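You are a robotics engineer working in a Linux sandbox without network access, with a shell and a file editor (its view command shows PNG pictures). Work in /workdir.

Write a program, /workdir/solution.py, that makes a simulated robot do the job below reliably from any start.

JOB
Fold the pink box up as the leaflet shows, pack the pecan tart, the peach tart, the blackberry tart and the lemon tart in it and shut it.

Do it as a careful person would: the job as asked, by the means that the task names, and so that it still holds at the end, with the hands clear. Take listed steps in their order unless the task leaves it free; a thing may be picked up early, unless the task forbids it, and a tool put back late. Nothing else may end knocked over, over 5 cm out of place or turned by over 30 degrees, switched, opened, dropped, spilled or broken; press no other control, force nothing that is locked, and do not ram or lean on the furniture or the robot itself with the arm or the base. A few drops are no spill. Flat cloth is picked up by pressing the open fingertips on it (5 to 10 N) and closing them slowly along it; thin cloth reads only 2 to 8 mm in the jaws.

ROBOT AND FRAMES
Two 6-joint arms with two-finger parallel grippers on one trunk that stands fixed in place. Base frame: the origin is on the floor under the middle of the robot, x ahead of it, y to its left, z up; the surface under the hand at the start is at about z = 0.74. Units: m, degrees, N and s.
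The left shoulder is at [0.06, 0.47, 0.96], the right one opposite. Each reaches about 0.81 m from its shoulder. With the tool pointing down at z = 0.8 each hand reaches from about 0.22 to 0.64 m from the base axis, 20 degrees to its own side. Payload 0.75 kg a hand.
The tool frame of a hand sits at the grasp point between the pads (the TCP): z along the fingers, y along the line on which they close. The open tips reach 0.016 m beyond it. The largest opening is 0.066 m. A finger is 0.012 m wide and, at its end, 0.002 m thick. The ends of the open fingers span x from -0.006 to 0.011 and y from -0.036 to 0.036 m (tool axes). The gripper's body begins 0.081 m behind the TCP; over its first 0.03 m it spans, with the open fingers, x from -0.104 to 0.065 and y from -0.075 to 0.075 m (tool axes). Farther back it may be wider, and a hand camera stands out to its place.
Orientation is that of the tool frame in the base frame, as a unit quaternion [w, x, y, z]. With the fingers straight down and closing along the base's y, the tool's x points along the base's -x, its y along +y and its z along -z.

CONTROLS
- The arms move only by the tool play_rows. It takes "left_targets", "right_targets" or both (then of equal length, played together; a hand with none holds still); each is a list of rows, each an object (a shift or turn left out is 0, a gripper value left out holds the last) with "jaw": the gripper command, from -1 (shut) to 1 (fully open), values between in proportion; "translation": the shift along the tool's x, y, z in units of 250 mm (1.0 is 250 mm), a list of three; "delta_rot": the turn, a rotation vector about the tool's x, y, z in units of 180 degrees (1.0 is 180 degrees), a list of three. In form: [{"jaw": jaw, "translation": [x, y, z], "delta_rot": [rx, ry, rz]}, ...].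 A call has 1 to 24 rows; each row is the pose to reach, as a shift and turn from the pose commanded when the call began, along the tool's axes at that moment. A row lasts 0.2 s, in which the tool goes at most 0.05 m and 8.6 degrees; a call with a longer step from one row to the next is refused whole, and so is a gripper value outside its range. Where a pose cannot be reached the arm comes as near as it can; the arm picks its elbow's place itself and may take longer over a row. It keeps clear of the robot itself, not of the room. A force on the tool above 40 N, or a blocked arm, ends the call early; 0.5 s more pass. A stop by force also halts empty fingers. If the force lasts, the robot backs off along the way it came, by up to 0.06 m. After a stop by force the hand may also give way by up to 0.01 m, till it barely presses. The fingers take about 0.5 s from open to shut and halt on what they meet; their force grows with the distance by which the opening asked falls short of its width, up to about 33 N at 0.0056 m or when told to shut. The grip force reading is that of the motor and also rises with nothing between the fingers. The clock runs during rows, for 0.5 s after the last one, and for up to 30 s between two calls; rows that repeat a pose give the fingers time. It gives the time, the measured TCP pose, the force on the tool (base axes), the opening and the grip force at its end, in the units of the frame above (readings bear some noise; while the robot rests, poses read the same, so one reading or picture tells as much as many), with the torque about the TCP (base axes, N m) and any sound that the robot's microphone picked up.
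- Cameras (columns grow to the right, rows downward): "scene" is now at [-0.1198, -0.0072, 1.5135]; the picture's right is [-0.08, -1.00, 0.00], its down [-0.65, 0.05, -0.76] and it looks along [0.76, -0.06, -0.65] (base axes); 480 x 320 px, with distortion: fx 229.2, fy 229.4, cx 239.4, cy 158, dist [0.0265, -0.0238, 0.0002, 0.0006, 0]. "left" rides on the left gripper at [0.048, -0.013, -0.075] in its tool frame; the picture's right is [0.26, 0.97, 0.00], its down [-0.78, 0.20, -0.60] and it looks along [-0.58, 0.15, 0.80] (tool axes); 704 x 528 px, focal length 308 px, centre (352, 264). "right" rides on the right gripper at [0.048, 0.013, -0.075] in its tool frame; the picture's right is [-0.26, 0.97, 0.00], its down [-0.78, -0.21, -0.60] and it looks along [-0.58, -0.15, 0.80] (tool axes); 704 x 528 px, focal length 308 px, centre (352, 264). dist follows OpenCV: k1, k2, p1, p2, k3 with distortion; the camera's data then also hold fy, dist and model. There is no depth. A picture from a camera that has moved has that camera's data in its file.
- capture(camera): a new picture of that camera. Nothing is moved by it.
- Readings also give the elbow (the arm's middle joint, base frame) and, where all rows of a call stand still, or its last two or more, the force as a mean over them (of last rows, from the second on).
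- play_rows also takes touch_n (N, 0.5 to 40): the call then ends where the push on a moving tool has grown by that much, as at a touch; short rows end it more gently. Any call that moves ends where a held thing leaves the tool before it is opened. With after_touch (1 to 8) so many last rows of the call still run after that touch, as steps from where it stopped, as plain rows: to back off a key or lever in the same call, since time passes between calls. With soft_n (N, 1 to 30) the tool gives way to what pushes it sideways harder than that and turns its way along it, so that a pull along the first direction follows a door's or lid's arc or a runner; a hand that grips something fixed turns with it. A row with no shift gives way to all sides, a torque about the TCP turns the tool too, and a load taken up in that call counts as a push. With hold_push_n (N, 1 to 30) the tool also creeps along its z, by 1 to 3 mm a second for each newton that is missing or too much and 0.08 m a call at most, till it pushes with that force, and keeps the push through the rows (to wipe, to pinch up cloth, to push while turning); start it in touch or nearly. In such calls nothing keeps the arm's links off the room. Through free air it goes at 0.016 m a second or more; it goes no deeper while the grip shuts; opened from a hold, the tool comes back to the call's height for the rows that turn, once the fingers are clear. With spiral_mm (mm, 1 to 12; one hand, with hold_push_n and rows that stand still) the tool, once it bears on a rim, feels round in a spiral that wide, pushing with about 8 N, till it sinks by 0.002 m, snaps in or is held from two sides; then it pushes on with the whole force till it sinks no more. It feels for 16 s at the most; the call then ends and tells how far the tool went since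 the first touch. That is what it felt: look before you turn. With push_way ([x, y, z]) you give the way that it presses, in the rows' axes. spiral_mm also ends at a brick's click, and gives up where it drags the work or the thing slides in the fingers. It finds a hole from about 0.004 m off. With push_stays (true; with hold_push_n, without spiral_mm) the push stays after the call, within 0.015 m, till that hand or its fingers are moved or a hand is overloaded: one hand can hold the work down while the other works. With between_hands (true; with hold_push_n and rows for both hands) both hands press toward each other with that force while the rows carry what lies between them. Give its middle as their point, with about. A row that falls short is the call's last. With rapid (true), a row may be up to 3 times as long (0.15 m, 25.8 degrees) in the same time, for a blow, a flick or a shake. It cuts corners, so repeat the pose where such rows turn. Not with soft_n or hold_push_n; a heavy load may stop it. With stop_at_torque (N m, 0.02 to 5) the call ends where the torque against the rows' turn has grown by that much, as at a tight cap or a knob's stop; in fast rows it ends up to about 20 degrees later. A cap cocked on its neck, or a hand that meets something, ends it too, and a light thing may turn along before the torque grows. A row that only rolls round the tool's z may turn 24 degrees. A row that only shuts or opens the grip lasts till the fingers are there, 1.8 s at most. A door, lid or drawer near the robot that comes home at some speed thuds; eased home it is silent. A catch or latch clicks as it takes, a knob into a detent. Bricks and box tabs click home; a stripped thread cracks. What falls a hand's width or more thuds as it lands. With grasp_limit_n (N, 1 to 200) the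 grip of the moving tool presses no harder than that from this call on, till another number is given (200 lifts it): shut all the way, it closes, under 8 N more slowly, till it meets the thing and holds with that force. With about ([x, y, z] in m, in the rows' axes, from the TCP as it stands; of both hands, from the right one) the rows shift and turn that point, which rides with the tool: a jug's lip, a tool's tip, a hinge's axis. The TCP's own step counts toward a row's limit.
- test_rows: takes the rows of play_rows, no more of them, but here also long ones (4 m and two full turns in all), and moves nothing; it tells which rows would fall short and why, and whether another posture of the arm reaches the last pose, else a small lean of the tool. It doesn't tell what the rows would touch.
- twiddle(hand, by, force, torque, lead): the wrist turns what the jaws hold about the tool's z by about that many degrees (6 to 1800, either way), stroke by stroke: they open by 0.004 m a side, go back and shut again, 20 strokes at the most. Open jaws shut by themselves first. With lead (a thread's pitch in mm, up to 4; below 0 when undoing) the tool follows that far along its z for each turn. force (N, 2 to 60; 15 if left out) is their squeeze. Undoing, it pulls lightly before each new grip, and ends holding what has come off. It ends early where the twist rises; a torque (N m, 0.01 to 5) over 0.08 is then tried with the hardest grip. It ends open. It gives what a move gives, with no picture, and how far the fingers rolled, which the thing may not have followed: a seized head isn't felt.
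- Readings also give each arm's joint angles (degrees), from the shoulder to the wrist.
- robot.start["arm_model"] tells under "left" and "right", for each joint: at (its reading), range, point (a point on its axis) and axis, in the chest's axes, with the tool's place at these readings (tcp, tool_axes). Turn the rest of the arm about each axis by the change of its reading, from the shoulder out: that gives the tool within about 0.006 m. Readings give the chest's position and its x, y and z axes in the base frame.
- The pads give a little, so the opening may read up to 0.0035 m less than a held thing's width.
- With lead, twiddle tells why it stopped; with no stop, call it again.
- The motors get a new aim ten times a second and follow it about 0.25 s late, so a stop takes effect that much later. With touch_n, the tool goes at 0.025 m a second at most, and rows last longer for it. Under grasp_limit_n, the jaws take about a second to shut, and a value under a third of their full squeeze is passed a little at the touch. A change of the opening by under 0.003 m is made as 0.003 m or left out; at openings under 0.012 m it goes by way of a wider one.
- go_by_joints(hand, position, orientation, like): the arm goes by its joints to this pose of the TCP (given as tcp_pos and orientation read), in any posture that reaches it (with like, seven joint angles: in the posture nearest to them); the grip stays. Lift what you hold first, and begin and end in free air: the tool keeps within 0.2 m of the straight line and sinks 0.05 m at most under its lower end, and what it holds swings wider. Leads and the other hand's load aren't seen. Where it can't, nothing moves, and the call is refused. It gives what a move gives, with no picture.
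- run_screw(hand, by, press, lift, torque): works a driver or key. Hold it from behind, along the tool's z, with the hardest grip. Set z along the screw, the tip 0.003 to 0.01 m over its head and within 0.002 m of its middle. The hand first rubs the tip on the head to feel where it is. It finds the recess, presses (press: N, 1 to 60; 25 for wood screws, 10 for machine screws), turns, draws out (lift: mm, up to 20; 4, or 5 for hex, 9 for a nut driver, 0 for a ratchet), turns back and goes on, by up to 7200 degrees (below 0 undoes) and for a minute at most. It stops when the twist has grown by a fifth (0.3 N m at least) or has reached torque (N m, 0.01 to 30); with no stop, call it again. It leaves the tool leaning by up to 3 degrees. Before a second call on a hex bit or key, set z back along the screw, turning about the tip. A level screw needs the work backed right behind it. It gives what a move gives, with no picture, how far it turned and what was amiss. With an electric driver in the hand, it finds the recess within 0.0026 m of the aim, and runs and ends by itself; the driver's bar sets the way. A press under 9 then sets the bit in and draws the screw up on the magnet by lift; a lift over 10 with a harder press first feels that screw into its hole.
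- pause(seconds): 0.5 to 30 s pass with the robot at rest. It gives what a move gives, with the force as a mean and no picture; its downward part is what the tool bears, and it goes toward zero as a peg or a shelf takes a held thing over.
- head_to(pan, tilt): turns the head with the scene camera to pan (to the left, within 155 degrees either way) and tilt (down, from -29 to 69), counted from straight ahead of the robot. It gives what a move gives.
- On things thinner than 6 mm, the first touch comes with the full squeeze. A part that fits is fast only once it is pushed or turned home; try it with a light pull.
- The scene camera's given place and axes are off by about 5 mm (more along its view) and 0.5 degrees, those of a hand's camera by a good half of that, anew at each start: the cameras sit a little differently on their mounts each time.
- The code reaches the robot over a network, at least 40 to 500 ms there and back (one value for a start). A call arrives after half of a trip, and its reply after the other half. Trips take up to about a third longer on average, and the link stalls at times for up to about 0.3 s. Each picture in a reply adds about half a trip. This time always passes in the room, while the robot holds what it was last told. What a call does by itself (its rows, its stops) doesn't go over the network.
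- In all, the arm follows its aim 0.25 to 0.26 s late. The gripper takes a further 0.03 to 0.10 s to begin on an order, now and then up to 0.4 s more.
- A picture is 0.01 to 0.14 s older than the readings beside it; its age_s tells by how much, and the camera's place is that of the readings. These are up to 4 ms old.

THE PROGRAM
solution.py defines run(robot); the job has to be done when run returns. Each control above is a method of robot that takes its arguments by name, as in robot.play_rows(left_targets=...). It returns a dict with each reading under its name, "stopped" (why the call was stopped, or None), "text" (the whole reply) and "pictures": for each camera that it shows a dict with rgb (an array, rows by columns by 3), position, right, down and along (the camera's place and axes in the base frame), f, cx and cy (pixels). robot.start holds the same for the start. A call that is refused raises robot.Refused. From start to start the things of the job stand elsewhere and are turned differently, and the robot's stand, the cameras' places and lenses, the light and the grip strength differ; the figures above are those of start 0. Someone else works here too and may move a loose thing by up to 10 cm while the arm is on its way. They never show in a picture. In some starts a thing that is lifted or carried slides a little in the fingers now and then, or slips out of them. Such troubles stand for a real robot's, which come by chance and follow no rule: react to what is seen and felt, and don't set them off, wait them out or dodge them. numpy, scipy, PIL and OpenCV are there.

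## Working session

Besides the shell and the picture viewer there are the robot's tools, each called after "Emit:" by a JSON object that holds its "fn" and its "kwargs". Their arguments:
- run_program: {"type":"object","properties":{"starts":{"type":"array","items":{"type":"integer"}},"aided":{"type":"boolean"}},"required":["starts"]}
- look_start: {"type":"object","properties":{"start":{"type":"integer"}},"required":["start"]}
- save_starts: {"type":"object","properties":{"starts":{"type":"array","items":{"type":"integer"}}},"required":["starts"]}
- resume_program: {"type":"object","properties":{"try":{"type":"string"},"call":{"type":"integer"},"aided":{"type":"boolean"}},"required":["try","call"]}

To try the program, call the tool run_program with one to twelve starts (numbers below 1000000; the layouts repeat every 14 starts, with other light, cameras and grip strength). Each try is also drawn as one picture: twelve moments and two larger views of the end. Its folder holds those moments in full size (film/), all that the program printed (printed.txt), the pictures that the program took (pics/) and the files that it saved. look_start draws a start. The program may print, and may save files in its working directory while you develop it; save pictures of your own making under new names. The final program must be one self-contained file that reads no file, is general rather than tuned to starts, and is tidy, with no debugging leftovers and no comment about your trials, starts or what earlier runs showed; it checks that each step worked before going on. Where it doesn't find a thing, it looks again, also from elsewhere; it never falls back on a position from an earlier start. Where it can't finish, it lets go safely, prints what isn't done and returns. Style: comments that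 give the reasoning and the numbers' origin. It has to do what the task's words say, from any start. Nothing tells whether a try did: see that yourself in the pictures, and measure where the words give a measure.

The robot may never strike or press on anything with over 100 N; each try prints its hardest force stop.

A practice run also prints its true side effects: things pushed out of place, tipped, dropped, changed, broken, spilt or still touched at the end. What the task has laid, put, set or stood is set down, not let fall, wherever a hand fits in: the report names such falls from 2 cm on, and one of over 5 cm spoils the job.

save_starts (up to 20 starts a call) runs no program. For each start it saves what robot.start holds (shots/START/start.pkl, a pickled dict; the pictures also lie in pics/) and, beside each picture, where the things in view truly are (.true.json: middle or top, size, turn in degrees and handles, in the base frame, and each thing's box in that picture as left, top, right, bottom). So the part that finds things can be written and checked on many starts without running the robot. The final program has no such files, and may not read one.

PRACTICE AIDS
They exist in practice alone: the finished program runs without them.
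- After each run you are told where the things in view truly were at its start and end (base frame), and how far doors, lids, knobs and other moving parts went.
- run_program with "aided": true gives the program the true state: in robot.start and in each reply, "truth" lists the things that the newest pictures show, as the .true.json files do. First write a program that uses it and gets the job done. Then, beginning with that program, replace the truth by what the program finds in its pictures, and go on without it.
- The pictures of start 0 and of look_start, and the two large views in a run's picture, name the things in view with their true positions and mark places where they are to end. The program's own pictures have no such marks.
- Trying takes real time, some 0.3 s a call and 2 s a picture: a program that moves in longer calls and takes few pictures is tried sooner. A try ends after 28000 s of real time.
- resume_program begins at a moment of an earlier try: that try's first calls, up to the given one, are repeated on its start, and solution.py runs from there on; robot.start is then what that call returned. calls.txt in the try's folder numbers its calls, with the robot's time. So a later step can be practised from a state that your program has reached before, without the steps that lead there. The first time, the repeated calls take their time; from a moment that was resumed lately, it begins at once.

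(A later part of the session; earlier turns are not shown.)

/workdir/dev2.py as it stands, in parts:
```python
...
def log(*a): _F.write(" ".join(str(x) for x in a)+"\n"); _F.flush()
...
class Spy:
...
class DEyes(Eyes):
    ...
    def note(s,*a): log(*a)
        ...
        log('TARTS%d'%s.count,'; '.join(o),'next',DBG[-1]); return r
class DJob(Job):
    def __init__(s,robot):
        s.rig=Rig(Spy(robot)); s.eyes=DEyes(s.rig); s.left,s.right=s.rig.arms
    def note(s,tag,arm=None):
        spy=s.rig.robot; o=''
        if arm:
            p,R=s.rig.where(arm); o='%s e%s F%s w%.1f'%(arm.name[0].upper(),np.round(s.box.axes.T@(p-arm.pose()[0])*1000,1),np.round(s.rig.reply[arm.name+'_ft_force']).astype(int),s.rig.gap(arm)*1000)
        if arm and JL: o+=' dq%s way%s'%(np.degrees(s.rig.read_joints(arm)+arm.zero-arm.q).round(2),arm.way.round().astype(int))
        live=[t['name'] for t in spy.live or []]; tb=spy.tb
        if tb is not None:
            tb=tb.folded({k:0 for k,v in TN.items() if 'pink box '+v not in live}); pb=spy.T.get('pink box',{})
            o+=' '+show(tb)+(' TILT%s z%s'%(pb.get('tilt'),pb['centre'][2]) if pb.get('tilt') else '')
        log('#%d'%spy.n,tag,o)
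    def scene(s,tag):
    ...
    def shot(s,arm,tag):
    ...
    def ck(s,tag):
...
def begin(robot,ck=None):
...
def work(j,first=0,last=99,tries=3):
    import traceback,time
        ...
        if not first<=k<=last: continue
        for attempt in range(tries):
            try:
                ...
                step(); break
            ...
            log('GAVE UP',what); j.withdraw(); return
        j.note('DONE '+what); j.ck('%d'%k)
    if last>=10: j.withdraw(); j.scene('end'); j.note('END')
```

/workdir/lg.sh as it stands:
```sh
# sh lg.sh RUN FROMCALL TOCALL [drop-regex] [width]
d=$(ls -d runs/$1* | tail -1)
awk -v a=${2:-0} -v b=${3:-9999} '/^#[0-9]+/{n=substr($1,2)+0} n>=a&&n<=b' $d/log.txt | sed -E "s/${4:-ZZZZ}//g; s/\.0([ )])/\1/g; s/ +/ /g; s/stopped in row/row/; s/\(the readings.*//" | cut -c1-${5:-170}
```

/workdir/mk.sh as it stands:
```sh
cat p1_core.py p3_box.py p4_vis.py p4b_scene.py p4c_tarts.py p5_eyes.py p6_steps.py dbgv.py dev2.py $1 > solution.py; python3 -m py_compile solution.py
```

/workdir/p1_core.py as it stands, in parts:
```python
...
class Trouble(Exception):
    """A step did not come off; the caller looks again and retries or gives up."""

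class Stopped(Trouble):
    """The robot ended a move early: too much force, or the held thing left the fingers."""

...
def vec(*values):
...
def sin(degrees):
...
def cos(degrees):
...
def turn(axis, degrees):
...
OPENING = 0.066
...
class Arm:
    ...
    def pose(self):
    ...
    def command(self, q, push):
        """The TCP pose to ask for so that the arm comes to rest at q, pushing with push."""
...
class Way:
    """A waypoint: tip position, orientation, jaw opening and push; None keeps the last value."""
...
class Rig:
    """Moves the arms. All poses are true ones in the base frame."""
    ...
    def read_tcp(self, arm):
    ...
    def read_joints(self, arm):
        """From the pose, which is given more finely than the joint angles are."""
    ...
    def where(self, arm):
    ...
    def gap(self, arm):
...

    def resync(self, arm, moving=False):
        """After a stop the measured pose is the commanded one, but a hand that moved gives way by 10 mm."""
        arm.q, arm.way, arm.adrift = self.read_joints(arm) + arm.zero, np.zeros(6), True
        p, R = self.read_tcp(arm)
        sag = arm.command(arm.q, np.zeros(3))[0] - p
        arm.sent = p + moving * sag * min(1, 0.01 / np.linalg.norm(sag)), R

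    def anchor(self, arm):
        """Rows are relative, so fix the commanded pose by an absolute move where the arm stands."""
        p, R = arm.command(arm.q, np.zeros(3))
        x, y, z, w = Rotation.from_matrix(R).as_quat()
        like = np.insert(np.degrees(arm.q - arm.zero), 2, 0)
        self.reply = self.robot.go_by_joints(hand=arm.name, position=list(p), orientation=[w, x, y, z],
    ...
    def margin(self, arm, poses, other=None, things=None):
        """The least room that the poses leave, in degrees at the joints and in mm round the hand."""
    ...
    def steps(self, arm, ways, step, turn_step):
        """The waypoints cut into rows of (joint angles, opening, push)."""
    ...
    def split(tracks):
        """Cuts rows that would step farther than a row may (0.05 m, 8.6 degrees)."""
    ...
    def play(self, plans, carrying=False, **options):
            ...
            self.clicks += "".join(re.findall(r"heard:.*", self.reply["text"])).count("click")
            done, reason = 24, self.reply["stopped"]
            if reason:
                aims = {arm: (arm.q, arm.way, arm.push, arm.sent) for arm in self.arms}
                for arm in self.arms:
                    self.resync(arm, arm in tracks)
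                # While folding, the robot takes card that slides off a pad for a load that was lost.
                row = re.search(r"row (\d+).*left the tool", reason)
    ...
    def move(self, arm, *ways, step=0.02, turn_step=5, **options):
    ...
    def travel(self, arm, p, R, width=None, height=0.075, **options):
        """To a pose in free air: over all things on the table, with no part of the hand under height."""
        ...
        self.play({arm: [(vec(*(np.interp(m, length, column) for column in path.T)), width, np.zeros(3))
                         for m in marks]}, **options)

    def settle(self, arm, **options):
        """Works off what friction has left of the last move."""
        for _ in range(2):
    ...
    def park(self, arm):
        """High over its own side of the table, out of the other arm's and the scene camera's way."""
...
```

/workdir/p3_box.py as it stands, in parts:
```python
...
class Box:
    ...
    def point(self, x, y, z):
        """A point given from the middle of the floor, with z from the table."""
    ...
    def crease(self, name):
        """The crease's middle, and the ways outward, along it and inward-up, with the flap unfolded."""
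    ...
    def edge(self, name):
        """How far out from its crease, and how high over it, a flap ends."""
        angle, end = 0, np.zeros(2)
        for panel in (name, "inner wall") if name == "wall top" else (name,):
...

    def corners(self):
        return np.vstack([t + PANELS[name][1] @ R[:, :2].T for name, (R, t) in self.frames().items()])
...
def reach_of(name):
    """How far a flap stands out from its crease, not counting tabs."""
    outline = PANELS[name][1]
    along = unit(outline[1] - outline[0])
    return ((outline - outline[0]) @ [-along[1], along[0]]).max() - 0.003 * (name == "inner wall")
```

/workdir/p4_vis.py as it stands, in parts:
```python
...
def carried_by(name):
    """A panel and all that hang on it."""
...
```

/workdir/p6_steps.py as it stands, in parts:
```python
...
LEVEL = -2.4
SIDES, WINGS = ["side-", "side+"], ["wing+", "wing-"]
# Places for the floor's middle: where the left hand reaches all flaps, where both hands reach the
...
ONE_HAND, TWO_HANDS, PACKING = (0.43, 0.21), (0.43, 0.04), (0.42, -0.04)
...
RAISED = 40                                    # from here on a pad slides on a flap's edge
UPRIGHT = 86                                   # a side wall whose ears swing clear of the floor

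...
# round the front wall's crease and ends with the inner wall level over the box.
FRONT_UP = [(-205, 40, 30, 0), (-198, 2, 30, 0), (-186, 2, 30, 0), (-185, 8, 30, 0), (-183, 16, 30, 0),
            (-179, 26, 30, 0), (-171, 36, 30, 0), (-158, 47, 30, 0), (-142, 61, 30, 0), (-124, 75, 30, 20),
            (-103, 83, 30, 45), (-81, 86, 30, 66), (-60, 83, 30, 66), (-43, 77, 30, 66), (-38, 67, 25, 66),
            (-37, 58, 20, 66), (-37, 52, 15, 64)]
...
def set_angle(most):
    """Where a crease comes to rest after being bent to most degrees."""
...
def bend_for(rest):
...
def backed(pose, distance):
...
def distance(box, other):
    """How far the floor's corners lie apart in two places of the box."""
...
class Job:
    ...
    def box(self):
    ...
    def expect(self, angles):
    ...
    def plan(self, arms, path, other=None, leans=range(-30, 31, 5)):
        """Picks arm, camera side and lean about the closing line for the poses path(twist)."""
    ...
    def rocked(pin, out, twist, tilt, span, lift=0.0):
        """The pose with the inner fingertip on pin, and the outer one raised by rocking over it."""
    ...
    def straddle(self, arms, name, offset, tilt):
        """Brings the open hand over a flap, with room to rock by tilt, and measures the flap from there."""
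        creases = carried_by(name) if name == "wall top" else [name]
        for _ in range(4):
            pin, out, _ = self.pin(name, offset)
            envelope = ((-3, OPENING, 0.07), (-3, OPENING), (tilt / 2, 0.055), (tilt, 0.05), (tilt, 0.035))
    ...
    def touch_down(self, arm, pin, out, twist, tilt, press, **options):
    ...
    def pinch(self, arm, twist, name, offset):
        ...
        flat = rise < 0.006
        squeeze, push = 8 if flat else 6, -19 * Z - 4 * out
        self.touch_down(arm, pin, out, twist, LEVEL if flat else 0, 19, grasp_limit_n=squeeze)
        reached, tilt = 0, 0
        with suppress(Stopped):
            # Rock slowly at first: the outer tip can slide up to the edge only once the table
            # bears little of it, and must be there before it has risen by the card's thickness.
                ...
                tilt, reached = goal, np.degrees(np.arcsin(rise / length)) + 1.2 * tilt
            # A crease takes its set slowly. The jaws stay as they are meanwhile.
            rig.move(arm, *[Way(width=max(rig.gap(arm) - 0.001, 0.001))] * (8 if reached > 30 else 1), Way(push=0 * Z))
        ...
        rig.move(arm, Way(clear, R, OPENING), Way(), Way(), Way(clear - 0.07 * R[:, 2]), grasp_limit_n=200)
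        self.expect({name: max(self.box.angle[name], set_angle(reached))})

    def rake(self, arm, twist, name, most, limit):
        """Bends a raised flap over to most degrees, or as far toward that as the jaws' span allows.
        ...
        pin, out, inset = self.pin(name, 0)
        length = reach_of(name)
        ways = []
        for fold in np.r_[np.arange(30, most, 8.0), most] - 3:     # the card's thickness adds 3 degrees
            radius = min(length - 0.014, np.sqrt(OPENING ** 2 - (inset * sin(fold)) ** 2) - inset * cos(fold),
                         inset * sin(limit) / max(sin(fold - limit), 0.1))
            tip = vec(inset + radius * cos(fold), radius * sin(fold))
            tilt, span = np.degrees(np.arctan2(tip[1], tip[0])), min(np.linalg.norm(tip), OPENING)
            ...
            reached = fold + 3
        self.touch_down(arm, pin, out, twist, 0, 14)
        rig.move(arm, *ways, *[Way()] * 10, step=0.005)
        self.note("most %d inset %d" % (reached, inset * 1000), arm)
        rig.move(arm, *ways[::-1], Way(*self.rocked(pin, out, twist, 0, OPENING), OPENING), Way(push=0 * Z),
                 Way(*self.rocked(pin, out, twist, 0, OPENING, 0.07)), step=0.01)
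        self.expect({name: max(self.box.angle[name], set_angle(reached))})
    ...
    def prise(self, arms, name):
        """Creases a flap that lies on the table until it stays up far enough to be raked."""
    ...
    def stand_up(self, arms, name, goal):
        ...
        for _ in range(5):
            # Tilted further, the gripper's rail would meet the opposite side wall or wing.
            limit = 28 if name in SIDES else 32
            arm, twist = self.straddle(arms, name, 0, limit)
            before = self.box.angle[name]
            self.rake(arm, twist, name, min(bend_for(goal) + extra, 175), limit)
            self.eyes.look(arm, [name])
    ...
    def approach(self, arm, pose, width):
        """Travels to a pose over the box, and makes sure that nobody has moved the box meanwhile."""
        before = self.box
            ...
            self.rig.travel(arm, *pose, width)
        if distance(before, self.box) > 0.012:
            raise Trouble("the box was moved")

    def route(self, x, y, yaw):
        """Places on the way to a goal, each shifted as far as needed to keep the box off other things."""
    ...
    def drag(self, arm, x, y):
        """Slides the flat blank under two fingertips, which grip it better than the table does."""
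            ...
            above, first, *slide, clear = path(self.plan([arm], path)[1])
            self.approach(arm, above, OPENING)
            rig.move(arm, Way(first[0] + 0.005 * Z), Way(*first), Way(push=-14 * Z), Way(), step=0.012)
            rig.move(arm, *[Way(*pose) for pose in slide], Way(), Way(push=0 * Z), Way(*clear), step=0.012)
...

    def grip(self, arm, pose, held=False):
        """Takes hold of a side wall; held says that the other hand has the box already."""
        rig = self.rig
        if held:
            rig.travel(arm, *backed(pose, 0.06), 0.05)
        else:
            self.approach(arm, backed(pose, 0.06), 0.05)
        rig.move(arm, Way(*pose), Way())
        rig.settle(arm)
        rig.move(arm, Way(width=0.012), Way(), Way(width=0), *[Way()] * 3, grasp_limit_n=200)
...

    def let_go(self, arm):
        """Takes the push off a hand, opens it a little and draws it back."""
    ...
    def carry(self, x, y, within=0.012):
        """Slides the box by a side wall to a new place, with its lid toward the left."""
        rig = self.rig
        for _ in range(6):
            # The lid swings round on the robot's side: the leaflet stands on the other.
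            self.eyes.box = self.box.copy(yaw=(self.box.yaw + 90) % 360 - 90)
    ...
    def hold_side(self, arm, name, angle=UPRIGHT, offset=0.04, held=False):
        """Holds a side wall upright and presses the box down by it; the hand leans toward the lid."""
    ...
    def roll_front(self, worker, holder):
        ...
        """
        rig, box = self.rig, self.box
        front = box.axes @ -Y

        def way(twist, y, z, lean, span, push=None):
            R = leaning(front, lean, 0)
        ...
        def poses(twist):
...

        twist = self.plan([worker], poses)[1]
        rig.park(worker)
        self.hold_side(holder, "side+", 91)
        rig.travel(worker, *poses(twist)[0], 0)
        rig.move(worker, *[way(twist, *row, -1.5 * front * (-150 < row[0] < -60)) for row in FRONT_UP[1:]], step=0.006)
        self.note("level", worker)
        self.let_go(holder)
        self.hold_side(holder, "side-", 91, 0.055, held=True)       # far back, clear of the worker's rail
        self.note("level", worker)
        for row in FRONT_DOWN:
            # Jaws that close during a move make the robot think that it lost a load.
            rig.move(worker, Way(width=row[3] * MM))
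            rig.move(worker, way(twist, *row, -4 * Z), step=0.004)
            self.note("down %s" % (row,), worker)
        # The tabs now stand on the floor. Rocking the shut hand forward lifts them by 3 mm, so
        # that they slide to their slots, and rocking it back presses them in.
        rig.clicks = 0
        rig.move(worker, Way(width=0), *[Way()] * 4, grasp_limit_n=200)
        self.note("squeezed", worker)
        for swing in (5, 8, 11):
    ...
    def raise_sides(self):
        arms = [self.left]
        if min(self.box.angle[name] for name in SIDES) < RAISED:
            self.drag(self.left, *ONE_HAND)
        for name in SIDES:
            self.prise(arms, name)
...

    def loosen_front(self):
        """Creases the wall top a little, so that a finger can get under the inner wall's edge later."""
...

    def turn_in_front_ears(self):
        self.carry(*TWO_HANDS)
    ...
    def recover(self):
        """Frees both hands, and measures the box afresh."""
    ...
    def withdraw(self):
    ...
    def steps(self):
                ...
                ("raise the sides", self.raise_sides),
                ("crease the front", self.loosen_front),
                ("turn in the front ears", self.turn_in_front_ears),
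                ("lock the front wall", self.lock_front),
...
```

```bash
cd /workdir && cp p6_steps.py old/p6_069.py && python3 - <<'E'
s=open('p1_core.py').read()
s=s.replace('''            done, reason = 24, self.reply["stopped"]
''','''            done, reason = 24, self.reply["stopped"]
            for arm in tracks:
                # A row that falls short sets the commanded pose back to where the hand got.
                if arm.name + " hand out of reach" in self.reply["text"]:
                    arm.sent, arm.adrift = self.read_tcp(arm), True
''')
s=s.replace('''                         for m in marks]}, **options)
''','''                         for m in marks]}, **options)
        if arm.adrift or np.linalg.norm(self.where(arm)[0] - p) > 0.012:
            self.anchor(arm)
''')
open('p1_core.py','w').write(s)

s=open('p6_steps.py').read()
s=s.replace('''        creases = carried_by(name) if name == "wall top" else [name]
        for _ in range(4):
            pin, out, _ = self.pin(name, offset)''','''        creases = [name]
        for _ in range(4):
            # Folding shifts the box by some millimetres each time.
            if name in SIDES:
                self.drag(self.left, *ONE_HAND)
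            else:
                self.carry(*TWO_HANDS, within=0.04)
            pin, out, _ = self.pin(name, offset)''')
s=s.replace("squeeze, push = 8 if flat else 6, -19 * Z - 4 * out","squeeze, push = 9 if flat else 7, -19 * Z - 1.5 * out")
s=s.replace('''    def rake(self, arm, twist, name, most, limit):''','''    def rake(self, arm, twist, name, most):''')
s=s.replace('''        length = reach_of(name)
        ways = []
''','''        length = reach_of(name)
        # Tilt buys lever, until the gripper's rail nears the opposite side wall or wing.
        limit = max([RAKE_TILT] + [tilt for tilt in (32, 36, 40) if rig.margin(
            arm, [self.rocked(pin, out, twist, tilt, span) for span in (0.02, 0.045)]) > 4])
        ways = []
''')
s=s.replace('''        self.touch_down(arm, pin, out, twist, 0, 14)
        rig.move(arm, *ways, *[Way()] * 10, step=0.005)
        self.note("most %d inset %d" % (reached, inset * 1000), arm)
        rig.move(arm, *ways[::-1], Way(*self.rocked(pin, out, twist, 0, OPENING), OPENING), Way(push=0 * Z),
''','''        self.touch_down(arm, pin, out, twist, 0, 20)
        rig.move(arm, Way(push=-20 * Z - 2 * out), *ways, *[Way()] * 10, step=0.005)
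        self.note("most %d inset %d limit %d" % (reached, inset * 1000, limit), arm)
        rig.move(arm, Way(push=-12 * Z), *ways[::-1], Way(*self.rocked(pin, out, twist, 0, OPENING), OPENING), Way(push=0 * Z),
''')
s=s.replace('''            # Tilted further, the gripper's rail would meet the opposite side wall or wing.
            limit = 28 if name in SIDES else 32
            arm, twist = self.straddle(arms, name, 0, limit)''','''            arm, twist = self.straddle(arms, name, 0, RAKE_TILT)''')
s=s.replace("min(bend_for(goal) + extra, 175), limit)","min(bend_for(goal) + extra, 175))")
s=s.replace('''UPRIGHT = 86 ''','''RAKE_TILT = 28                                 # so far the hand can rock with the opposite flap upright
UPRIGHT = 86 ''')
s=s.replace('''FRONT_UP = [(-205, 40, 30, 0), (-198, 2, 30, 0), (-186, 2, 30, 0), (-185, 8, 30, 0), (-183, 16, 30, 0),
''','''FRONT_UP = [(-205, 40, 30, 0), (-200, 5, 30, 0), (-185, 5, 30, 0), (-183, 16, 30, 0),
''')
s=s.replace('''        rig.travel(worker, *poses(twist)[0], 0)
        rig.move(worker, *[way(twist, *row, -1.5 * front * (-150 < row[0] < -60)) for row in FRONT_UP[1:]], step=0.006)
''','''        rig.travel(worker, *poses(twist)[0], 0)
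        # Tipped back by 5 degrees, the box holds the inner wall's edge 23 mm up, against the
        # worker's finger, and the edge stays there by friction when the box is set down.
        (p, R), pivot, T = holder.pose(), box.point(0, 0.0815, 0), turn(box.axes @ X, -5)
        rig.move(holder, Way(push=-3 * Z), Way(pivot + T @ (p - pivot), T @ R), Way(), turn_step=2)
        self.note("tipped", holder)
        stroke = [way(twist, *row, -3 * front * (-190 < row[0] < -60)) for row in FRONT_UP[1:]]
        rig.move(worker, *stroke[:2], Way(), step=0.006)
        self.note("under", worker)
        rig.move(holder, Way(p, R), Way(push=-10 * Z), turn_step=2)
        self.note("set down", worker)
        for w in stroke[2:-6]:
            rig.move(worker, w, step=0.006)
            self.note("up", worker)
        rig.move(worker, *stroke[-6:], step=0.006)
''')
a=s.index("    def loosen_front"); b=s.index("    def turn_in_front_ears")
s=s[:a]+s[b:]
s=s.replace('''                ("crease the front", self.loosen_front),
''','')
s=s.replace('''        if min(self.box.angle[name] for name in SIDES) < RAISED:
            self.drag(self.left, *ONE_HAND)
''','')
s=s.replace('SIDES, WINGS = ["side-", "side+"]','SIDES, WINGS = ["side+", "side-"]')
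open('p6_steps.py','w').write(s)
s=open('p3_box.py').read()
a=s.index("        angle, end = 0, np.zeros(2)"); b=s.index("    def corners")
s=s[:a]+"        return reach_of(name) * vec(cos(self.angle[name]), sin(self.angle[name]))\n\n"+s[b:]
s=s.replace('''    """How far a flap stands out from its crease, not counting tabs."""''','''    """How far a flap stands out from its crease."""''').replace(""".max() - 0.003 * (name == "inner wall")""",".max()")
open('p3_box.py','w').write(s)
s=open('dev2.py').read()
s=s.replace("if last>=10:","if last>=len(j.steps())-1:")
open('dev2.py','w').write(s)
E
grep -n "reach_of\|carried_by" p*.py | cut -c1-120
cat > e2.py <<'E'
def main(robot):
    j,done=begin(robot,'068_start8/ck_0.pkl'); work(j,1,3,tries=1)
E
sh mk.sh e2.py
```

```text
p3_box.py:81:        return reach_of(name) * vec(cos(self.angle[name]), sin(self.angle[name]))
p3_box.py:91:def reach_of(name):
p4_vis.py:234:def carried_by(name):
p4_vis.py:236:    return [name] + [c for child in CREASES if PANELS[child][0] == name for c in carried_by(child)]
p4_vis.py:248:    score = np.array([merit(views, box.folded({name: a}), carried_by(name), 5.0) for a in angles])
p4_vis.py:258:    loose = [panel for name in creases for panel in carried_by(name)]
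p5_eyes.py:189:            unsure = [name for name in creases if not borne_out(self.views, box, carried_by(name), 8)]
p6_steps.py:87:        inset = min(OPENING - 0.0045 - self.box.edge(name)[0], reach_of(name) + 0.003 - 0.006 * ("side" i
p6_steps.py:177:        length = reach_of(name)
p6_steps.py:200:            self.expect(dict.fromkeys(carried_by(name)[1:], -10.0))
```

Emit:
{"fn": "resume_program", "kwargs": {"try": "068_start8", "call": 23, "aided": true}}

```text
start 8: the program ran to its end; ended at 202 s after 78 calls; force stops 1, the hardest at 40 N; side effects: none; picture: runs/070_start8/film.png
truly, at the start (base frame, m): pink box middle [0.445, 0.049, 0.741], turned 1.0 degrees; pecan tart middle [0.453, -0.267, 0.755], turned -179.0 degrees; pink box inside top [0.445, 0.051, 0.743], turned 1.0 degrees; peach tart middle [0.371, -0.269, 0.755], turned -142.0 degrees; blackberry tart middle [0.455, -0.357, 0.755], turned -105.0 degrees; lemon tart middle [0.373, -0.359, 0.755], turned -68.0 degrees; small baking sheet middle [0.413, -0.313, 0.744], turned -179.0 degrees; pink box left side middle [0.343, 0.048, 0.741], turned to -0.0 degrees (shut 90.0, open 0.0); pink box left front ear middle [0.344, -0.059, 0.741], turned to -0.0 degrees (shut 90.0, open 0.0); pink box left back ear middle [0.342, 0.155, 0.741], turned to 0.0 degrees (shut 90.0, open 0.0); pink box front wall middle [0.446, -0.058, 0.741], turned to -0.0 degrees (shut 90.0, open 0.0); pink box wall top middle [0.446, -0.087, 0.741], turned to -0.0 degrees (shut 90.0, open 0.0); pink box inner wall middle [0.446, -0.115, 0.741], turned to 0.0 degrees (shut 90.0, open 0.0); pink box back wall middle [0.444, 0.157, 0.741], turned to -0.0 degrees (shut 90.0, open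 0.0); pink box left lid wing middle [0.351, 0.261, 0.741], turned to 0.0 degrees (shut 90.0, open 0.0); pink box right side middle [0.547, 0.05, 0.741], turned to -0.0 degrees (shut 90.0, open 0.0)
truly, at the end (base frame, m): pink box middle [0.435, 0.202, 0.741], turned 6.0 degrees; pecan tart middle [0.453, -0.267, 0.755], turned -179.0 degrees; pink box inside top [0.435, 0.204, 0.743], turned 6.0 degrees; peach tart middle [0.371, -0.269, 0.755], turned -142.0 degrees; blackberry tart middle [0.455, -0.357, 0.755], turned -105.0 degrees; lemon tart middle [0.373, -0.359, 0.755], turned -68.0 degrees; pink box left lid wing middle [0.322, 0.404, 0.742], turned to 0.2 degrees (shut 90.0, open 0.0); pink box lid middle [0.413, 0.41, 0.742], turned to -0.0 degrees (shut 90.0, open 0.0); pink box lid flap middle [0.403, 0.507, 0.742], turned to 0.0 degrees (shut 90.0, open 0.0); pink box left back ear middle [0.328, 0.298, 0.756], turned to 0.2 degrees (shut 90.0, open 0.0); pink box back wall middle [0.424, 0.309, 0.742], turned to 0.0 degrees (shut 90.0, open 0.0); small baking sheet middle [0.413, -0.313, 0.744], turned -179.0 degrees; pink box right lid wing middle [0.504, 0.423, 0.742], turned to 0.3 degrees (shut 90.0, open 0.0); pink box right back ear middle [0.513, 0.318, 0.764], turned to 0.1 degrees (shut 90.0, open 0.0); pink box left side middle [0.338, 0.192, 0.757], turned to 35.8 degrees (shut 90.0, open 0.0); pink box right side middle [0.524, 0.211, 0.764], turned to 59.6 degrees (shut 90.0, open 0.0)
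truly, parts that move: pink box left side turns from 90 (shut) to 0 (open) degrees: -0 at the start, -0 to 67.3 on the way, 35.8 at the end; pink box left front ear turns from 90 (shut) to 0 (open) degrees: -0 at the start, -0 to 0.1 on the way, 0.1 at the end; pink box left back ear turns from 90 (shut) to 0 (open) degrees: 0 at the start, 0 to 0.2 on the way, 0.2 at the end; pink box front wall turns from 90 (shut) to 0 (open) degrees: -0 at the start, -0 to 0.3 on the way, 0.2 at the end; pink box wall top turns from 90 (shut) to 0 (open) degrees: -0 at the start, -0 to -0 on the way, -0 at the end; pink box inner wall turns from 90 (shut) to 0 (open) degrees: 0 at the start, 0 to 0 on the way, -0 at the end; pink box back wall turns from 90 (shut) to 0 (open) degrees: -0 at the start, -0 to 0.3 on the way, 0 at the end; pink box left lid wing turns from 90 (shut) to 0 (open) degrees: 0 at the start, 0 to 0.2 on the way, 0.2 at the end
```

```bash
cd /workdir && sh lg.sh 070 0 999 'sup [0-9/]+|BE[+-]=-?[0-9]+' 150 | grep -vE "^LOOK|t10|t31" | head -100
```

```text
#35 pinch L e[-0.2 1. -0.9] F[10 -4 15] w61.2 (433 187 2) S+=3
#37 t20 L e[-1.3 2.8 -0.4] F[11 -5 14] w59.7 (429 186 4) S+=26
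#39 t42 L e[-7.1 3.5 -6.7] F[ 1 -1 16] w35.1 (428 186 4) S+=15
#47 pinch L e[ 0.3 -0.4 -0.7] F[ 6 -3 13] w58.5 (426 186 4) S+=15
#49 t20 L e[-1.4 2.5 -0.7] F[11 -6 14] w53.4 (420 185 6) S+=38
#51 t42 L e[0.6 3.1 0.5] F[ 4 0 23] w48.8 (417 186 6) S+=60
 STOP 52 row 12 (left hand): the held thing left the tool; the commanded pose is now the measured one
#60 pinch L e[-2.3 1.1 -0.8] F[ 8 -3 14] w58.1 (413 186 5) S+=33
#62 t20 L e[-4.5 1.8 -2.5] F[ 6 -2 15] w38.6 (413 186 6) S+=79
#77 pinch L e[-0.1 0.6 -0.8] F[-5 3 16] w60.8 (419 202 5) S+=60 S-=3
#79 t20 L e[-0.4 0.7 -0.4] F[-9 2 20] w59.3 (419 201 5) S+=60 S-=26
#81 t42 L e[-2.3 0.7 -0.6] F[-14 4 26] w54.2 (419 201 5) S+=60 S-=49
#90 pinch L e[ 0.7 -0.8 -0.8] F[-2 -1 10] w60.1 (421 201 5) S+=60 S-=23
#92 t20 L e[-0.9 -0.8 -0.9] F[-8 2 19] w53.8 (421 201 5) S+=60 S-=48
#94 t42 L e[-1.3 -0.4 -0.5] F[-14 4 26] w44.9 (424 201 5) S+=60 S-=67
 STOP 95 row 12 (left hand): the held thing left the tool; the commanded pose is now the measured one
 STOP 97 row 2 (left hand): the force on the tool passed its limit at 40 N 
TROUBLE #97 raise the sides : the arm was stopped: row 2 (left hand): the force on the tool passed its limit at 40 N 
#98 state (431 203 6) S+=60 S-=36
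GAVE UP raise the sides
```

```bash
cd /workdir && python3 - <<'E'
s=open('p1_core.py').read()
a=s.index("    def resync"); b=s.index("    def anchor")
s=s[:a]+'''    def resync(self, arm, moving=False):
        """After a stop the measured pose is the commanded one.

        A hand that moved then sags by up to 10 mm before it is read, unless something bears it.
        """
        arm.q, arm.way, arm.adrift = self.read_joints(arm) + arm.zero, np.zeros(6), True
        p, R = self.read_tcp(arm)
        borne = arm.command(arm.q, -self.reply[arm.name + "_ft_force"][2] * Z)[0] - p
        sag = arm.command(arm.q, np.zeros(3))[0] - p
        arm.sent = p + moving * sag * np.clip(borne[2] / sag[2], 0, min(1, 0.01 / np.linalg.norm(sag))), R

'''+s[b:]
open('p1_core.py','w').write(s)
s=open('p6_steps.py').read()
a=s.index("            # A crease takes its set slowly. The jaws stay"); b=s.index("        self.expect({name: max(self.box.angle[name], set_angle(reached))})")
s=s[:a]+'''        # A crease takes its set slowly. Then the hand rocks back, still pinning the card, as the jaws open.
        span = rig.gap(arm)
        pin = pin + out * (out @ (rig.where(arm)[0] - pin) - span / 2 * cos(tilt))
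        rig.move(arm, *[Way()] * (8 if reached > 30 and span > 0.5 * length else 1))
        spans = np.linspace(span, OPENING, 8)
        rig.move(arm, *[Way(*self.rocked(pin, out, twist, lead, width), max(width, 0.001), -10 * Z)
                        for lead, width in zip(np.linspace(tilt, 5, 8)[1:], spans[1:])],
                 Way(push=0 * Z), Way(*self.rocked(pin, out, twist, 0, OPENING, 0.07)), grasp_limit_n=200)
'''+s[b:]
a=s.index("        with suppress(Stopped):\n            # Rock slowly"); b=s.index("        # A crease takes its set slowly. Then")
body=s[a:b].split('\n')[1:]
s=s[:a]+'\n'.join(l[4:] if l.startswith('    ') else l for l in body)+s[b:]
open('p6_steps.py','w').write(s)
s=open('dev2.py').read()
s=s.replace("class DJob(Job):\n    def __init__(s,robot):\n        s.rig=Rig(Spy(robot))","""class DRig(Rig):
    def anchor(s,arm):
        if s.robot.n>2: log('   anchor',s.robot.n,arm.name,((s.where(arm)[0]-arm.pose()[0])*1000).round(1))
        Rig.anchor(s,arm)
    def resync(s,arm,moving=False):
        Rig.resync(s,arm,moving)
        if moving: log('   resync F',s.reply[arm.name+'_ft_force'],((arm.sent[0]-s.read_tcp(arm)[0])*1000).round(1))
class DJob(Job):
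    def __init__(s,robot):
        s.rig=DRig(Spy(robot))""")
open('dev2.py','w').write(s)
E
sed -n '/def pinch/,/def rake/p' p6_steps.py; sh mk.sh e2.py
```

```text
    def pinch(self, arm, twist, name, offset):
        """Raises a flap that lies flat, or nearly so.

        The inner fingertip presses the card down beside the crease, and the outer pad squeezes the
        flap's edge and takes it up by friction as the hand rocks over the inner tip.
        """
        rig = self.rig
        pin, out, inset = self.pin(name, offset)
        length, rise = np.linalg.norm(self.box.edge(name)), self.box.edge(name)[1]
        # The inner tip slides under about 0.6 of the press. So the squeeze is light, and the arm
        # adds to it on the outer pad's side. A raised flap needs less, as the squeeze lifts it too.
        flat = rise < 0.006
        squeeze, push = 9 if flat else 7, -19 * Z - 1.5 * out
        self.touch_down(arm, pin, out, twist, LEVEL if flat else 0, 19, grasp_limit_n=squeeze)
        reached, tilt = 0, 0
        # Rock slowly at first: the outer tip can slide up to the edge only once the table
        # bears little of it, and must be there before it has risen by the card's thickness.
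        rig.move(arm, *[Way(*self.rocked(pin, out, twist, lead, OPENING - 0.0045), 0, push)
                        for lead in np.r_[[LEVEL] * 5, np.linspace(LEVEL, 0, 12)] * flat])
        self.note("pinch", arm)
        for goal in (10, 20, 31, 42):
            span = rig.gap(arm)
            if span < 0.5 * length:                        # the edge has slid on the pad, or off it
                break
            # Rock about the inner tip where it now is.
            pin = pin + out * (out @ (rig.where(arm)[0] - pin) - span / 2 * cos(tilt))
            rig.move(arm, *[Way(*self.rocked(pin, out, twist, lead, span - 0.0002 * (lead - tilt)))
                            for lead in np.linspace(tilt, goal, 5)[1:]],
                     grasp_limit_n=float(max(4, squeeze - goal / 14)))
            self.note("t%d" % goal, arm)
            tilt, reached = goal, np.degrees(np.arcsin(rise / length)) + 1.2 * tilt
        # A crease takes its set slowly. Then the hand rocks back, still pinning the card, as the jaws open.
        span = rig.gap(arm)
        pin = pin + out * (out @ (rig.where(arm)[0] - pin) - span / 2 * cos(tilt))
        rig.move(arm, *[Way()] * (8 if reached > 30 and span > 0.5 * length else 1))
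        spans = np.linspace(span, OPENING, 8)
        rig.move(arm, *[Way(*self.rocked(pin, out, twist, lead, width), max(width, 0.001), -10 * Z)
                        for lead, width in zip(np.linspace(tilt, 5, 8)[1:], spans[1:])],
                 Way(push=0 * Z), Way(*self.rocked(pin, out, twist, 0, OPENING, 0.07)), grasp_limit_n=200)
        self.expect({name: max(self.box.angle[name], set_angle(reached))})

    def rake(self, arm, twist, name, most):
```

Emit:
{"fn": "resume_program", "kwargs": {"try": "068_start8", "call": 23, "aided": true}}

```text
start 8: the program ran to its end; ended at 154 s after 51 calls; force stops 0; side effects: none; picture: runs/071_start8/film.png
truly, at the start (base frame, m): pink box middle [0.445, 0.049, 0.741], turned 1.0 degrees; pecan tart middle [0.453, -0.267, 0.755], turned -179.0 degrees; pink box inside top [0.445, 0.051, 0.743], turned 1.0 degrees; peach tart middle [0.371, -0.269, 0.755], turned -142.0 degrees; blackberry tart middle [0.455, -0.357, 0.755], turned -105.0 degrees; lemon tart middle [0.373, -0.359, 0.755], turned -68.0 degrees; small baking sheet middle [0.413, -0.313, 0.744], turned -179.0 degrees; pink box left side middle [0.343, 0.048, 0.741], turned to -0.0 degrees (shut 90.0, open 0.0); pink box left front ear middle [0.344, -0.059, 0.741], turned to -0.0 degrees (shut 90.0, open 0.0); pink box left back ear middle [0.342, 0.155, 0.741], turned to 0.0 degrees (shut 90.0, open 0.0); pink box front wall middle [0.446, -0.058, 0.741], turned to -0.0 degrees (shut 90.0, open 0.0); pink box wall top middle [0.446, -0.087, 0.741], turned to -0.0 degrees (shut 90.0, open 0.0); pink box inner wall middle [0.446, -0.115, 0.741], turned to 0.0 degrees (shut 90.0, open 0.0); pink box back wall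 middle [0.444, 0.157, 0.741], turned to -0.0 degrees (shut 90.0, open 0.0); pink box left lid wing middle [0.351, 0.261, 0.741], turned to 0.0 degrees (shut 90.0, open 0.0); pink box right side middle [0.547, 0.05, 0.741], turned to -0.0 degrees (shut 90.0, open 0.0)
truly, at the end (base frame, m): pink box middle [0.391, 0.201, 0.742], turned 5.0 degrees; pecan tart middle [0.453, -0.267, 0.755], turned -179.0 degrees; pink box inside top [0.391, 0.202, 0.743], turned 5.0 degrees; peach tart middle [0.371, -0.269, 0.755], turned -142.0 degrees; blackberry tart middle [0.455, -0.357, 0.755], turned -105.0 degrees; lemon tart middle [0.373, -0.359, 0.755], turned -68.0 degrees; pink box lid middle [0.371, 0.409, 0.741], turned to 0.0 degrees (shut 90.0, open 0.0); pink box left lid wing middle [0.28, 0.404, 0.742], turned to 0.2 degrees (shut 90.0, open 0.0); pink box lid flap middle [0.362, 0.506, 0.742], turned to 0.0 degrees (shut 90.0, open 0.0); pink box right lid wing middle [0.462, 0.421, 0.742], turned to 0.3 degrees (shut 90.0, open 0.0); pink box back wall middle [0.381, 0.308, 0.742], turned to -0.0 degrees (shut 90.0, open 0.0); pink box left back ear middle [0.279, 0.297, 0.742], turned to 0.2 degrees (shut 90.0, open 0.0); small baking sheet middle [0.413, -0.313, 0.744], turned -179.0 degrees; pink box right back ear middle [0.477, 0.316, 0.757], turned to 0.1 degrees (shut 90.0, open 0.0); pink box left side middle [0.289, 0.191, 0.742], turned to 0.3 degrees (shut 90.0, open 0.0); pink box right side middle [0.487, 0.21, 0.757], turned to 37.3 degrees (shut 90.0, open 0.0)
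truly, parts that move: pink box left side turns from 90 (shut) to 0 (open) degrees: -0 at the start, -0 to 0.3 on the way, 0.3 at the end; pink box left front ear turns from 90 (shut) to 0 (open) degrees: -0 at the start, -0 to 0.2 on the way, 0.2 at the end; pink box left back ear turns from 90 (shut) to 0 (open) degrees: 0 at the start, 0 to 0.3 on the way, 0.2 at the end; pink box front wall turns from 90 (shut) to 0 (open) degrees: -0 at the start, -0 to 0.5 on the way, 0.5 at the end; pink box wall top turns from 90 (shut) to 0 (open) degrees: -0 at the start, -0 to -0 on the way, -0 at the end; pink box inner wall turns from 90 (shut) to 0 (open) degrees: 0 at the start, 0 to 0 on the way, -0 at the end; pink box back wall turns from 90 (shut) to 0 (open) degrees: -0 at the start, -0 to 0.2 on the way, -0 at the end; pink box left lid wing turns from 90 (shut) to 0 (open) degrees: 0 at the start, 0 to 0.2 on the way, 0.2 at the end
```

```bash
cd /workdir && sh lg.sh 071 0 999 'sup [0-9/]+|BE[+-]=-?[0-9]+' 150 | grep -vE "^LOOK|t10|t31" | head -100
```

```text
#41 pinch L e[-0.6 -1.7 -1. ] F[12 -5 14] w58.9 (426 201 2) S+=3
#43 t20 L e[-1.9 1. -0.4] F[11 -5 15] w57.3 (421 202 3) S+=26
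#45 t42 L e[-7.9 1.2 -8.9] F[ 2 -1 17] w25.7 (420 202 3) S+=17
#52 pinch L e[-0.6 -0.1 -0.7] F[ 7 -2 15] w60.1 (417 202 3) S+=17
#54 t20 L e[-1. 1.4 -0.7] F[10 -4 15] w55.8 (413 202 5) S+=41
#56 t42 L e[ 1. 2.8 -0.7] F[ 8 -2 20] w45.6 (405 202 5) S+=58
#63 pinch L e[-1.4 0.7 -1. ] F[ 5 -1 15] w59.7 (404 202 5) S+=28
#65 t20 L e[-1.6 2. -1. ] F[ 7 -2 12] w50.3 (400 201 6) S+=55
#67 t42 L e[1.9 3.4 0.1] F[ 7 -1 19] w39.4 (392 201 6) S+=74
TROUBLE #71 raise the sides : the box was moved @ raise_sides prise straddle drag approach
#72 state (391 201 5) S+=37
GAVE UP raise the sides
```

```bash
cd /workdir && python3 - <<'E'
s=open('p6_steps.py').read()
s=s.replace('''            rig.move(arm, *[Way(*self.rocked(pin, out, twist, lead, span - 0.0002 * (lead - tilt)))
                            for lead in np.linspace(tilt, goal, 5)[1:]],
                     grasp_limit_n=float(max(4, squeeze - goal / 14)))''','''            # Half of the press's part along the tilted jaws adds to the squeeze.
            rig.move(arm, *[Way(*self.rocked(pin, out, twist, lead, span - 0.0002 * (lead - tilt)))
                            for lead in np.linspace(tilt, goal, 5)[1:]],
                     grasp_limit_n=float(max(2, squeeze - 19 / 2 * sin(tilt))))''')
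s=s.replace('''            # Folding shifts the box by some millimetres each time.
            if name in SIDES:
                self.drag(self.left, *ONE_HAND)
            else:
                self.carry(*TWO_HANDS, within=0.04)
''','''            # Folding shifts the box by some millimetres each time.
            if name in SIDES and np.hypot(self.box.x - ONE_HAND[0], self.box.y - ONE_HAND[1]) > 0.04:
                self.drag(self.left, *ONE_HAND)
            elif name not in SIDES:
                self.carry(*TWO_HANDS, within=0.04)
''')
s=s.replace('''        """Travels to a pose over the box, and makes sure that nobody has moved the box meanwhile."""''','''        """Travels to a pose over the box; tells whether the box is still where it was, or was moved."""''')
s=s.replace('''        if distance(before, self.box) > 0.012:
            raise Trouble("the box was moved")
''','''        return distance(before, self.box) < 0.005
''')
s=s.replace('''        for _ in range(4):
            stages = self.route(x, y, self.box.yaw)''','''        for _ in range(6):
            stages = self.route(x, y, self.box.yaw)''')
s=s.replace('''            self.approach(arm, above, OPENING)
''','''            if not self.approach(arm, above, OPENING):
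                continue
''')
a=s.index("    def grip(self, arm, pose"); b=s.index("    def let_go")
s=s[:a]+'''    def grip(self, arm, plan, held=False):
        """Takes hold of a side wall at the first of the poses that plan() gives, and returns these.

        They are planned anew if the box has been moved; held says that the other hand has it already.
        """
        rig = self.rig
        for _ in range(4):
            poses = plan()
            if held:
                rig.travel(arm, *backed(poses[0], 0.06), 0.05)
            if held or self.approach(arm, backed(poses[0], 0.06), 0.05):
                break
        else:
            raise Trouble("the box keeps moving away")
        rig.move(arm, Way(*poses[0]), Way())
        rig.settle(arm)
        rig.move(arm, Way(width=0.012), Way(), Way(width=0), *[Way()] * 3, grasp_limit_n=200)
        self.note("grip", arm)
        if not 0.0005 < rig.gap(arm) < 0.006:
            raise Trouble("the side wall was not between the fingers")
        return poses

'''+s[b:]
open('p6_steps.py','w').write(s)
E
grep -n "self.grip(\|approach(" p6_steps.py
```

```text
230:    def approach(self, arm, pose, width):
270:            if not self.approach(arm, above, OPENING):
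294:            if held or self.approach(arm, backed(poses[0], 0.06), 0.05):
339:            self.grip(arm, poses[0])
354:        self.grip(arm, self.rig.choose(options, other.outline(other.q)), held)
486:        self.grip(arm, poses[0])
632:        self.approach(tucker, aside, 0)
```

```bash
cd /workdir && python3 - <<'E'
s=open('p6_steps.py').read()
s=s.replace('''        """Travels to a pose over the box; tells whether the box is still where it was, or was moved."""''','''        """Travels to a pose over the box, and makes sure that the box is still where it was."""''')
s=s.replace('''        return distance(before, self.box) < 0.005
''','''        if distance(before, self.box) > 0.005:
            raise Moved("the box keeps moving away")
''')
s=s.replace('''            if not self.approach(arm, above, OPENING):
                continue
''','''            self.approach(arm, above, OPENING)
''')
a=s.index("    def grip(self, arm, plan"); b=s.index("        rig.settle(arm)\n        rig.move(arm, Way(width=0.012)")
s=s[:a]+'''    def grip(self, arm, pose, held=False):
        """Takes hold of a side wall; held says that the other hand has the box already."""
        rig = self.rig
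        if held:
            rig.travel(arm, *backed(pose, 0.06), 0.05)
        else:
            self.approach(arm, backed(pose, 0.06), 0.05)
        rig.move(arm, Way(*pose), Way())
'''+s[b:]
s=s.replace('''            raise Trouble("the side wall was not between the fingers")
        return poses
''','''            raise Trouble("the side wall was not between the fingers")
''')
s=s.replace('''        rig, box = self.rig, self.box
        front = box.axes @ -Y

        def way(twist, y, z, lean, span, push=None):''','''        rig = self.rig
        rig.park(worker)
        self.hold_side(holder, "side+", 91)
        box, front = self.box, self.box.axes @ -Y

        def way(twist, y, z, lean, span, push=None):''')
s=s.replace('''        twist = self.plan([worker], poses)[1]
        rig.park(worker)
        self.hold_side(holder, "side+", 91)
''','''        twist = self.plan([worker], poses)[1]
''')
open('p6_steps.py','w').write(s)
s=open('p1_core.py').read()
s=s.replace('''class Stopped(Trouble):''','''class Moved(Trouble):
    """The box is not where a step was planned for; it has been measured again."""


class Stopped(Trouble):''')
open('p1_core.py','w').write(s)
s=open('dev2.py').read()
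a=s.index("        for attempt in range(tries):"); b=s.index("        j.note('DONE '")
s=s[:a]+'''        fails=0; lost=False
        while True:
            try:
                if lost: j.recover()
                step(); break
            except (Trouble,j.rig.robot.Refused) as e:
                tb=traceback.extract_tb(e.__traceback__); lost=not isinstance(e,Moved); fails+=1 if lost else 0.2
                log('TROUBLE' if lost else 'MOVED','#%d'%j.rig.robot.n,what,':',str(e)[:200],'@',' '.join(f.name for f in tb[1:]))
                if lost: j.scene('trouble'); j.note('state')
            if fails>=tries: log('GAVE UP',what); j.withdraw(); return
'''+s[b:]
open('dev2.py','w').write(s)
E
sh mk.sh e2.py
```

```text
(no output)
```

Emit:
{"fn": "resume_program", "kwargs": {"try": "068_start8", "call": 23, "aided": true}}

```text
start 8: the program ran to its end; ended at 215 s after 86 calls; force stops 1, the hardest at 40 N; side effects: none; picture: runs/072_start8/film.png
truly, at the start (base frame, m): pink box middle [0.445, 0.049, 0.741], turned 1.0 degrees; pecan tart middle [0.453, -0.267, 0.755], turned -179.0 degrees; pink box inside top [0.445, 0.051, 0.743], turned 1.0 degrees; peach tart middle [0.371, -0.269, 0.755], turned -142.0 degrees; blackberry tart middle [0.455, -0.357, 0.755], turned -105.0 degrees; lemon tart middle [0.373, -0.359, 0.755], turned -68.0 degrees; small baking sheet middle [0.413, -0.313, 0.744], turned -179.0 degrees; pink box left side middle [0.343, 0.048, 0.741], turned to -0.0 degrees (shut 90.0, open 0.0); pink box left front ear middle [0.344, -0.059, 0.741], turned to -0.0 degrees (shut 90.0, open 0.0); pink box left back ear middle [0.342, 0.155, 0.741], turned to 0.0 degrees (shut 90.0, open 0.0); pink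 box front wall middle [0.446, -0.058, 0.741], turned to -0.0 degrees (shut 90.0, open 0.0); pink box wall top middle [0.446, -0.087, 0.741], turned to -0.0 degrees (shut 90.0, open 0.0); pink box inner wall middle [0.446, -0.115, 0.741], turned to 0.0 degrees (shut 90.0, open 0.0); pink box back wall middle [0.444, 0.157, 0.741], turned to -0.0 degrees (shut 90.0, open 0.0); pink box left lid wing middle [0.351, 0.261, 0.741], turned to 0.0 degrees (shut 90.0, open 0.0); pink box right side middle [0.547, 0.05, 0.741], turned to -0.0 degrees (shut 90.0, open 0.0)
truly, at the end (base frame, m): pink box middle [0.435, 0.199, 0.741], turned 6.0 degrees; pecan tart middle [0.453, -0.267, 0.755], turned -179.0 degrees; pink box inside top [0.435, 0.201, 0.743], turned 6.0 degrees; peach tart middle [0.371, -0.269, 0.755], turned -142.0 degrees; blackberry tart middle [0.455, -0.357, 0.755], turned -105.0 degrees; lemon tart middle [0.373, -0.359, 0.755], turned -68.0 degrees; pink box left lid wing middle [0.32, 0.4, 0.742], turned to 0.2 degrees (shut 90.0, open 0.0); pink box lid middle [0.412, 0.407, 0.742], turned to -0.0 degrees (shut 90.0, open 0.0); pink box lid flap middle [0.401, 0.504, 0.742], turned to 0.0 degrees (shut 90.0, open 0.0); pink box left back ear middle [0.326, 0.295, 0.756], turned to 0.2 degrees (shut 90.0, open 0.0); small baking sheet middle [0.413, -0.313, 0.744], turned -179.0 degrees; pink box back wall middle [0.423, 0.306, 0.742], turned to 0.0 degrees (shut 90.0, open 0.0); pink box right lid wing middle [0.502, 0.421, 0.742], turned to 0.2 degrees (shut 90.0, open 0.0); pink box right back ear middle [0.518, 0.316, 0.759], turned to 0.2 degrees (shut 90.0, open 0.0); pink box left side middle [0.338, 0.188, 0.756], turned to 34.4 degrees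 (shut 90.0, open 0.0); pink box right side middle [0.53, 0.21, 0.759], turned to 43.0 degrees (shut 90.0, open 0.0)
truly, parts that move: pink box left side turns from 90 (shut) to 0 (open) degrees: -0 at the start, -0 to 65.8 on the way, 34.4 at the end; pink box left front ear turns from 90 (shut) to 0 (open) degrees: -0 at the start, -0 to 0.3 on the way, 0.2 at the end; pink box left back ear turns from 90 (shut) to 0 (open) degrees: 0 at the start, 0 to 0.3 on the way, 0.2 at the end; pink box front wall turns from 90 (shut) to 0 (open) degrees: -0 at the start, -0 to 0.7 on the way, 0.4 at the end; pink box wall top turns from 90 (shut) to 0 (open) degrees: -0 at the start, -0.1 to -0 on the way, -0.1 at the end; pink box inner wall turns from 90 (shut) to 0 (open) degrees: 0 at the start, -0.1 to 0 on the way, -0.1 at the end; pink box back wall turns from 90 (shut) to 0 (open) degrees: -0 at the start, -0 to 0.2 on the way, 0 at the end; pink box left lid wing turns from 90 (shut) to 0 (open) degrees: 0 at the start, 0 to 0.2 on the way, 0.2 at the end
```

```bash
cd /workdir && sh lg.sh 072 0 999 'sup [0-9/]+|BE[+-]=-?[0-9]+' 150 | grep -vE "^LOOK|t10|t31|pinch " | head -100
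```

```text
#37 t20 L e[-0.9 2.7 -0.6] F[10 -3 14] w60.1 (429 185 3) S+=26
#49 t20 L e[-1.4 2.7 -0.5] F[10 -5 14] w57.7 (420 184 4) S+=30
#51 t42 L e[ 0.4 3.9 -0. ] F[ 7 -3 16] w50.7 (415 184 5) S+=50
#61 t20 L e[-1.2 1.8 -1.3] F[10 -5 12] w51.1 (409 182 6) S+=47
#63 t42 L e[1.7 2.9 0. ] F[ 7 -1 20] w42.1 (404 183 6) S+=66
#90 t20 L e[-0.7 0.6 -0.7] F[-8 2 20] w58.9 (422 200 6) S+=43 S-=25
#92 t42 L e[-3.6 -0. -0.9] F[-12 2 27] w50.7 (423 200 6) S+=43 S-=46
#101 t20 L e[-1.4 0.2 -0.7] F[-11 2 21] w52.6 (424 200 6) S+=43 S-=45
#103 t42 L e[-2.6 0.7 -0.4] F[-15 5 28] w45.6 (425 200 6) S+=43 S-=66
 STOP 105 row 2 (left hand): the force on the tool passed its limit at 40 N 
 resync F [3.5, -2.9, 1.2] [ 3.6 -2.6 7.5]
TROUBLE #105 raise the sides : the arm was stopped: row 2 (left hand): the force on the tool passed its limit at 40 N 
#106 state (430 200 6) S+=43 S-=34
GAVE UP raise the sides
 anchor 107 left [-1.1 2.7 -2.4]
```

```bash
cd /workdir && cp p6_steps.py /tmp/p6.py && python3 - <<'E'
s=open('p6_steps.py').read()
a=s.index("        rig.move(arm, *[Way(*self.rocked(pin, out, twist, lead, width), max(width, 0.001), -10 * Z)"); b=s.index("        self.expect({name: max(self.box.angle[name], set_angle(reached))})")
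s=s[:a]+'''        self.note("held", arm)
        for lead, width in zip(np.linspace(tilt, 5, 8)[1:], spans[1:]):
            rig.move(arm, Way(*self.rocked(pin, out, twist, lead, width), max(width, 0.001), -10 * Z))
            self.note("back %d %.1f" % (lead, width * 1000), arm)
        rig.move(arm, Way(push=0 * Z), Way(*self.rocked(pin, out, twist, 0, OPENING, 0.07)), grasp_limit_n=200)
'''+s[b:]
open('p6_steps.py','w').write(s)
E
cat > e3.py <<'E'
def main(robot):
    j,done=begin(robot,'069_start8/ck_d.pkl'); j.prise([j.left],'side-')
E
sh mk.sh e3.py; cp /tmp/p6.py p6_steps.py
```

```text
(no output)
```

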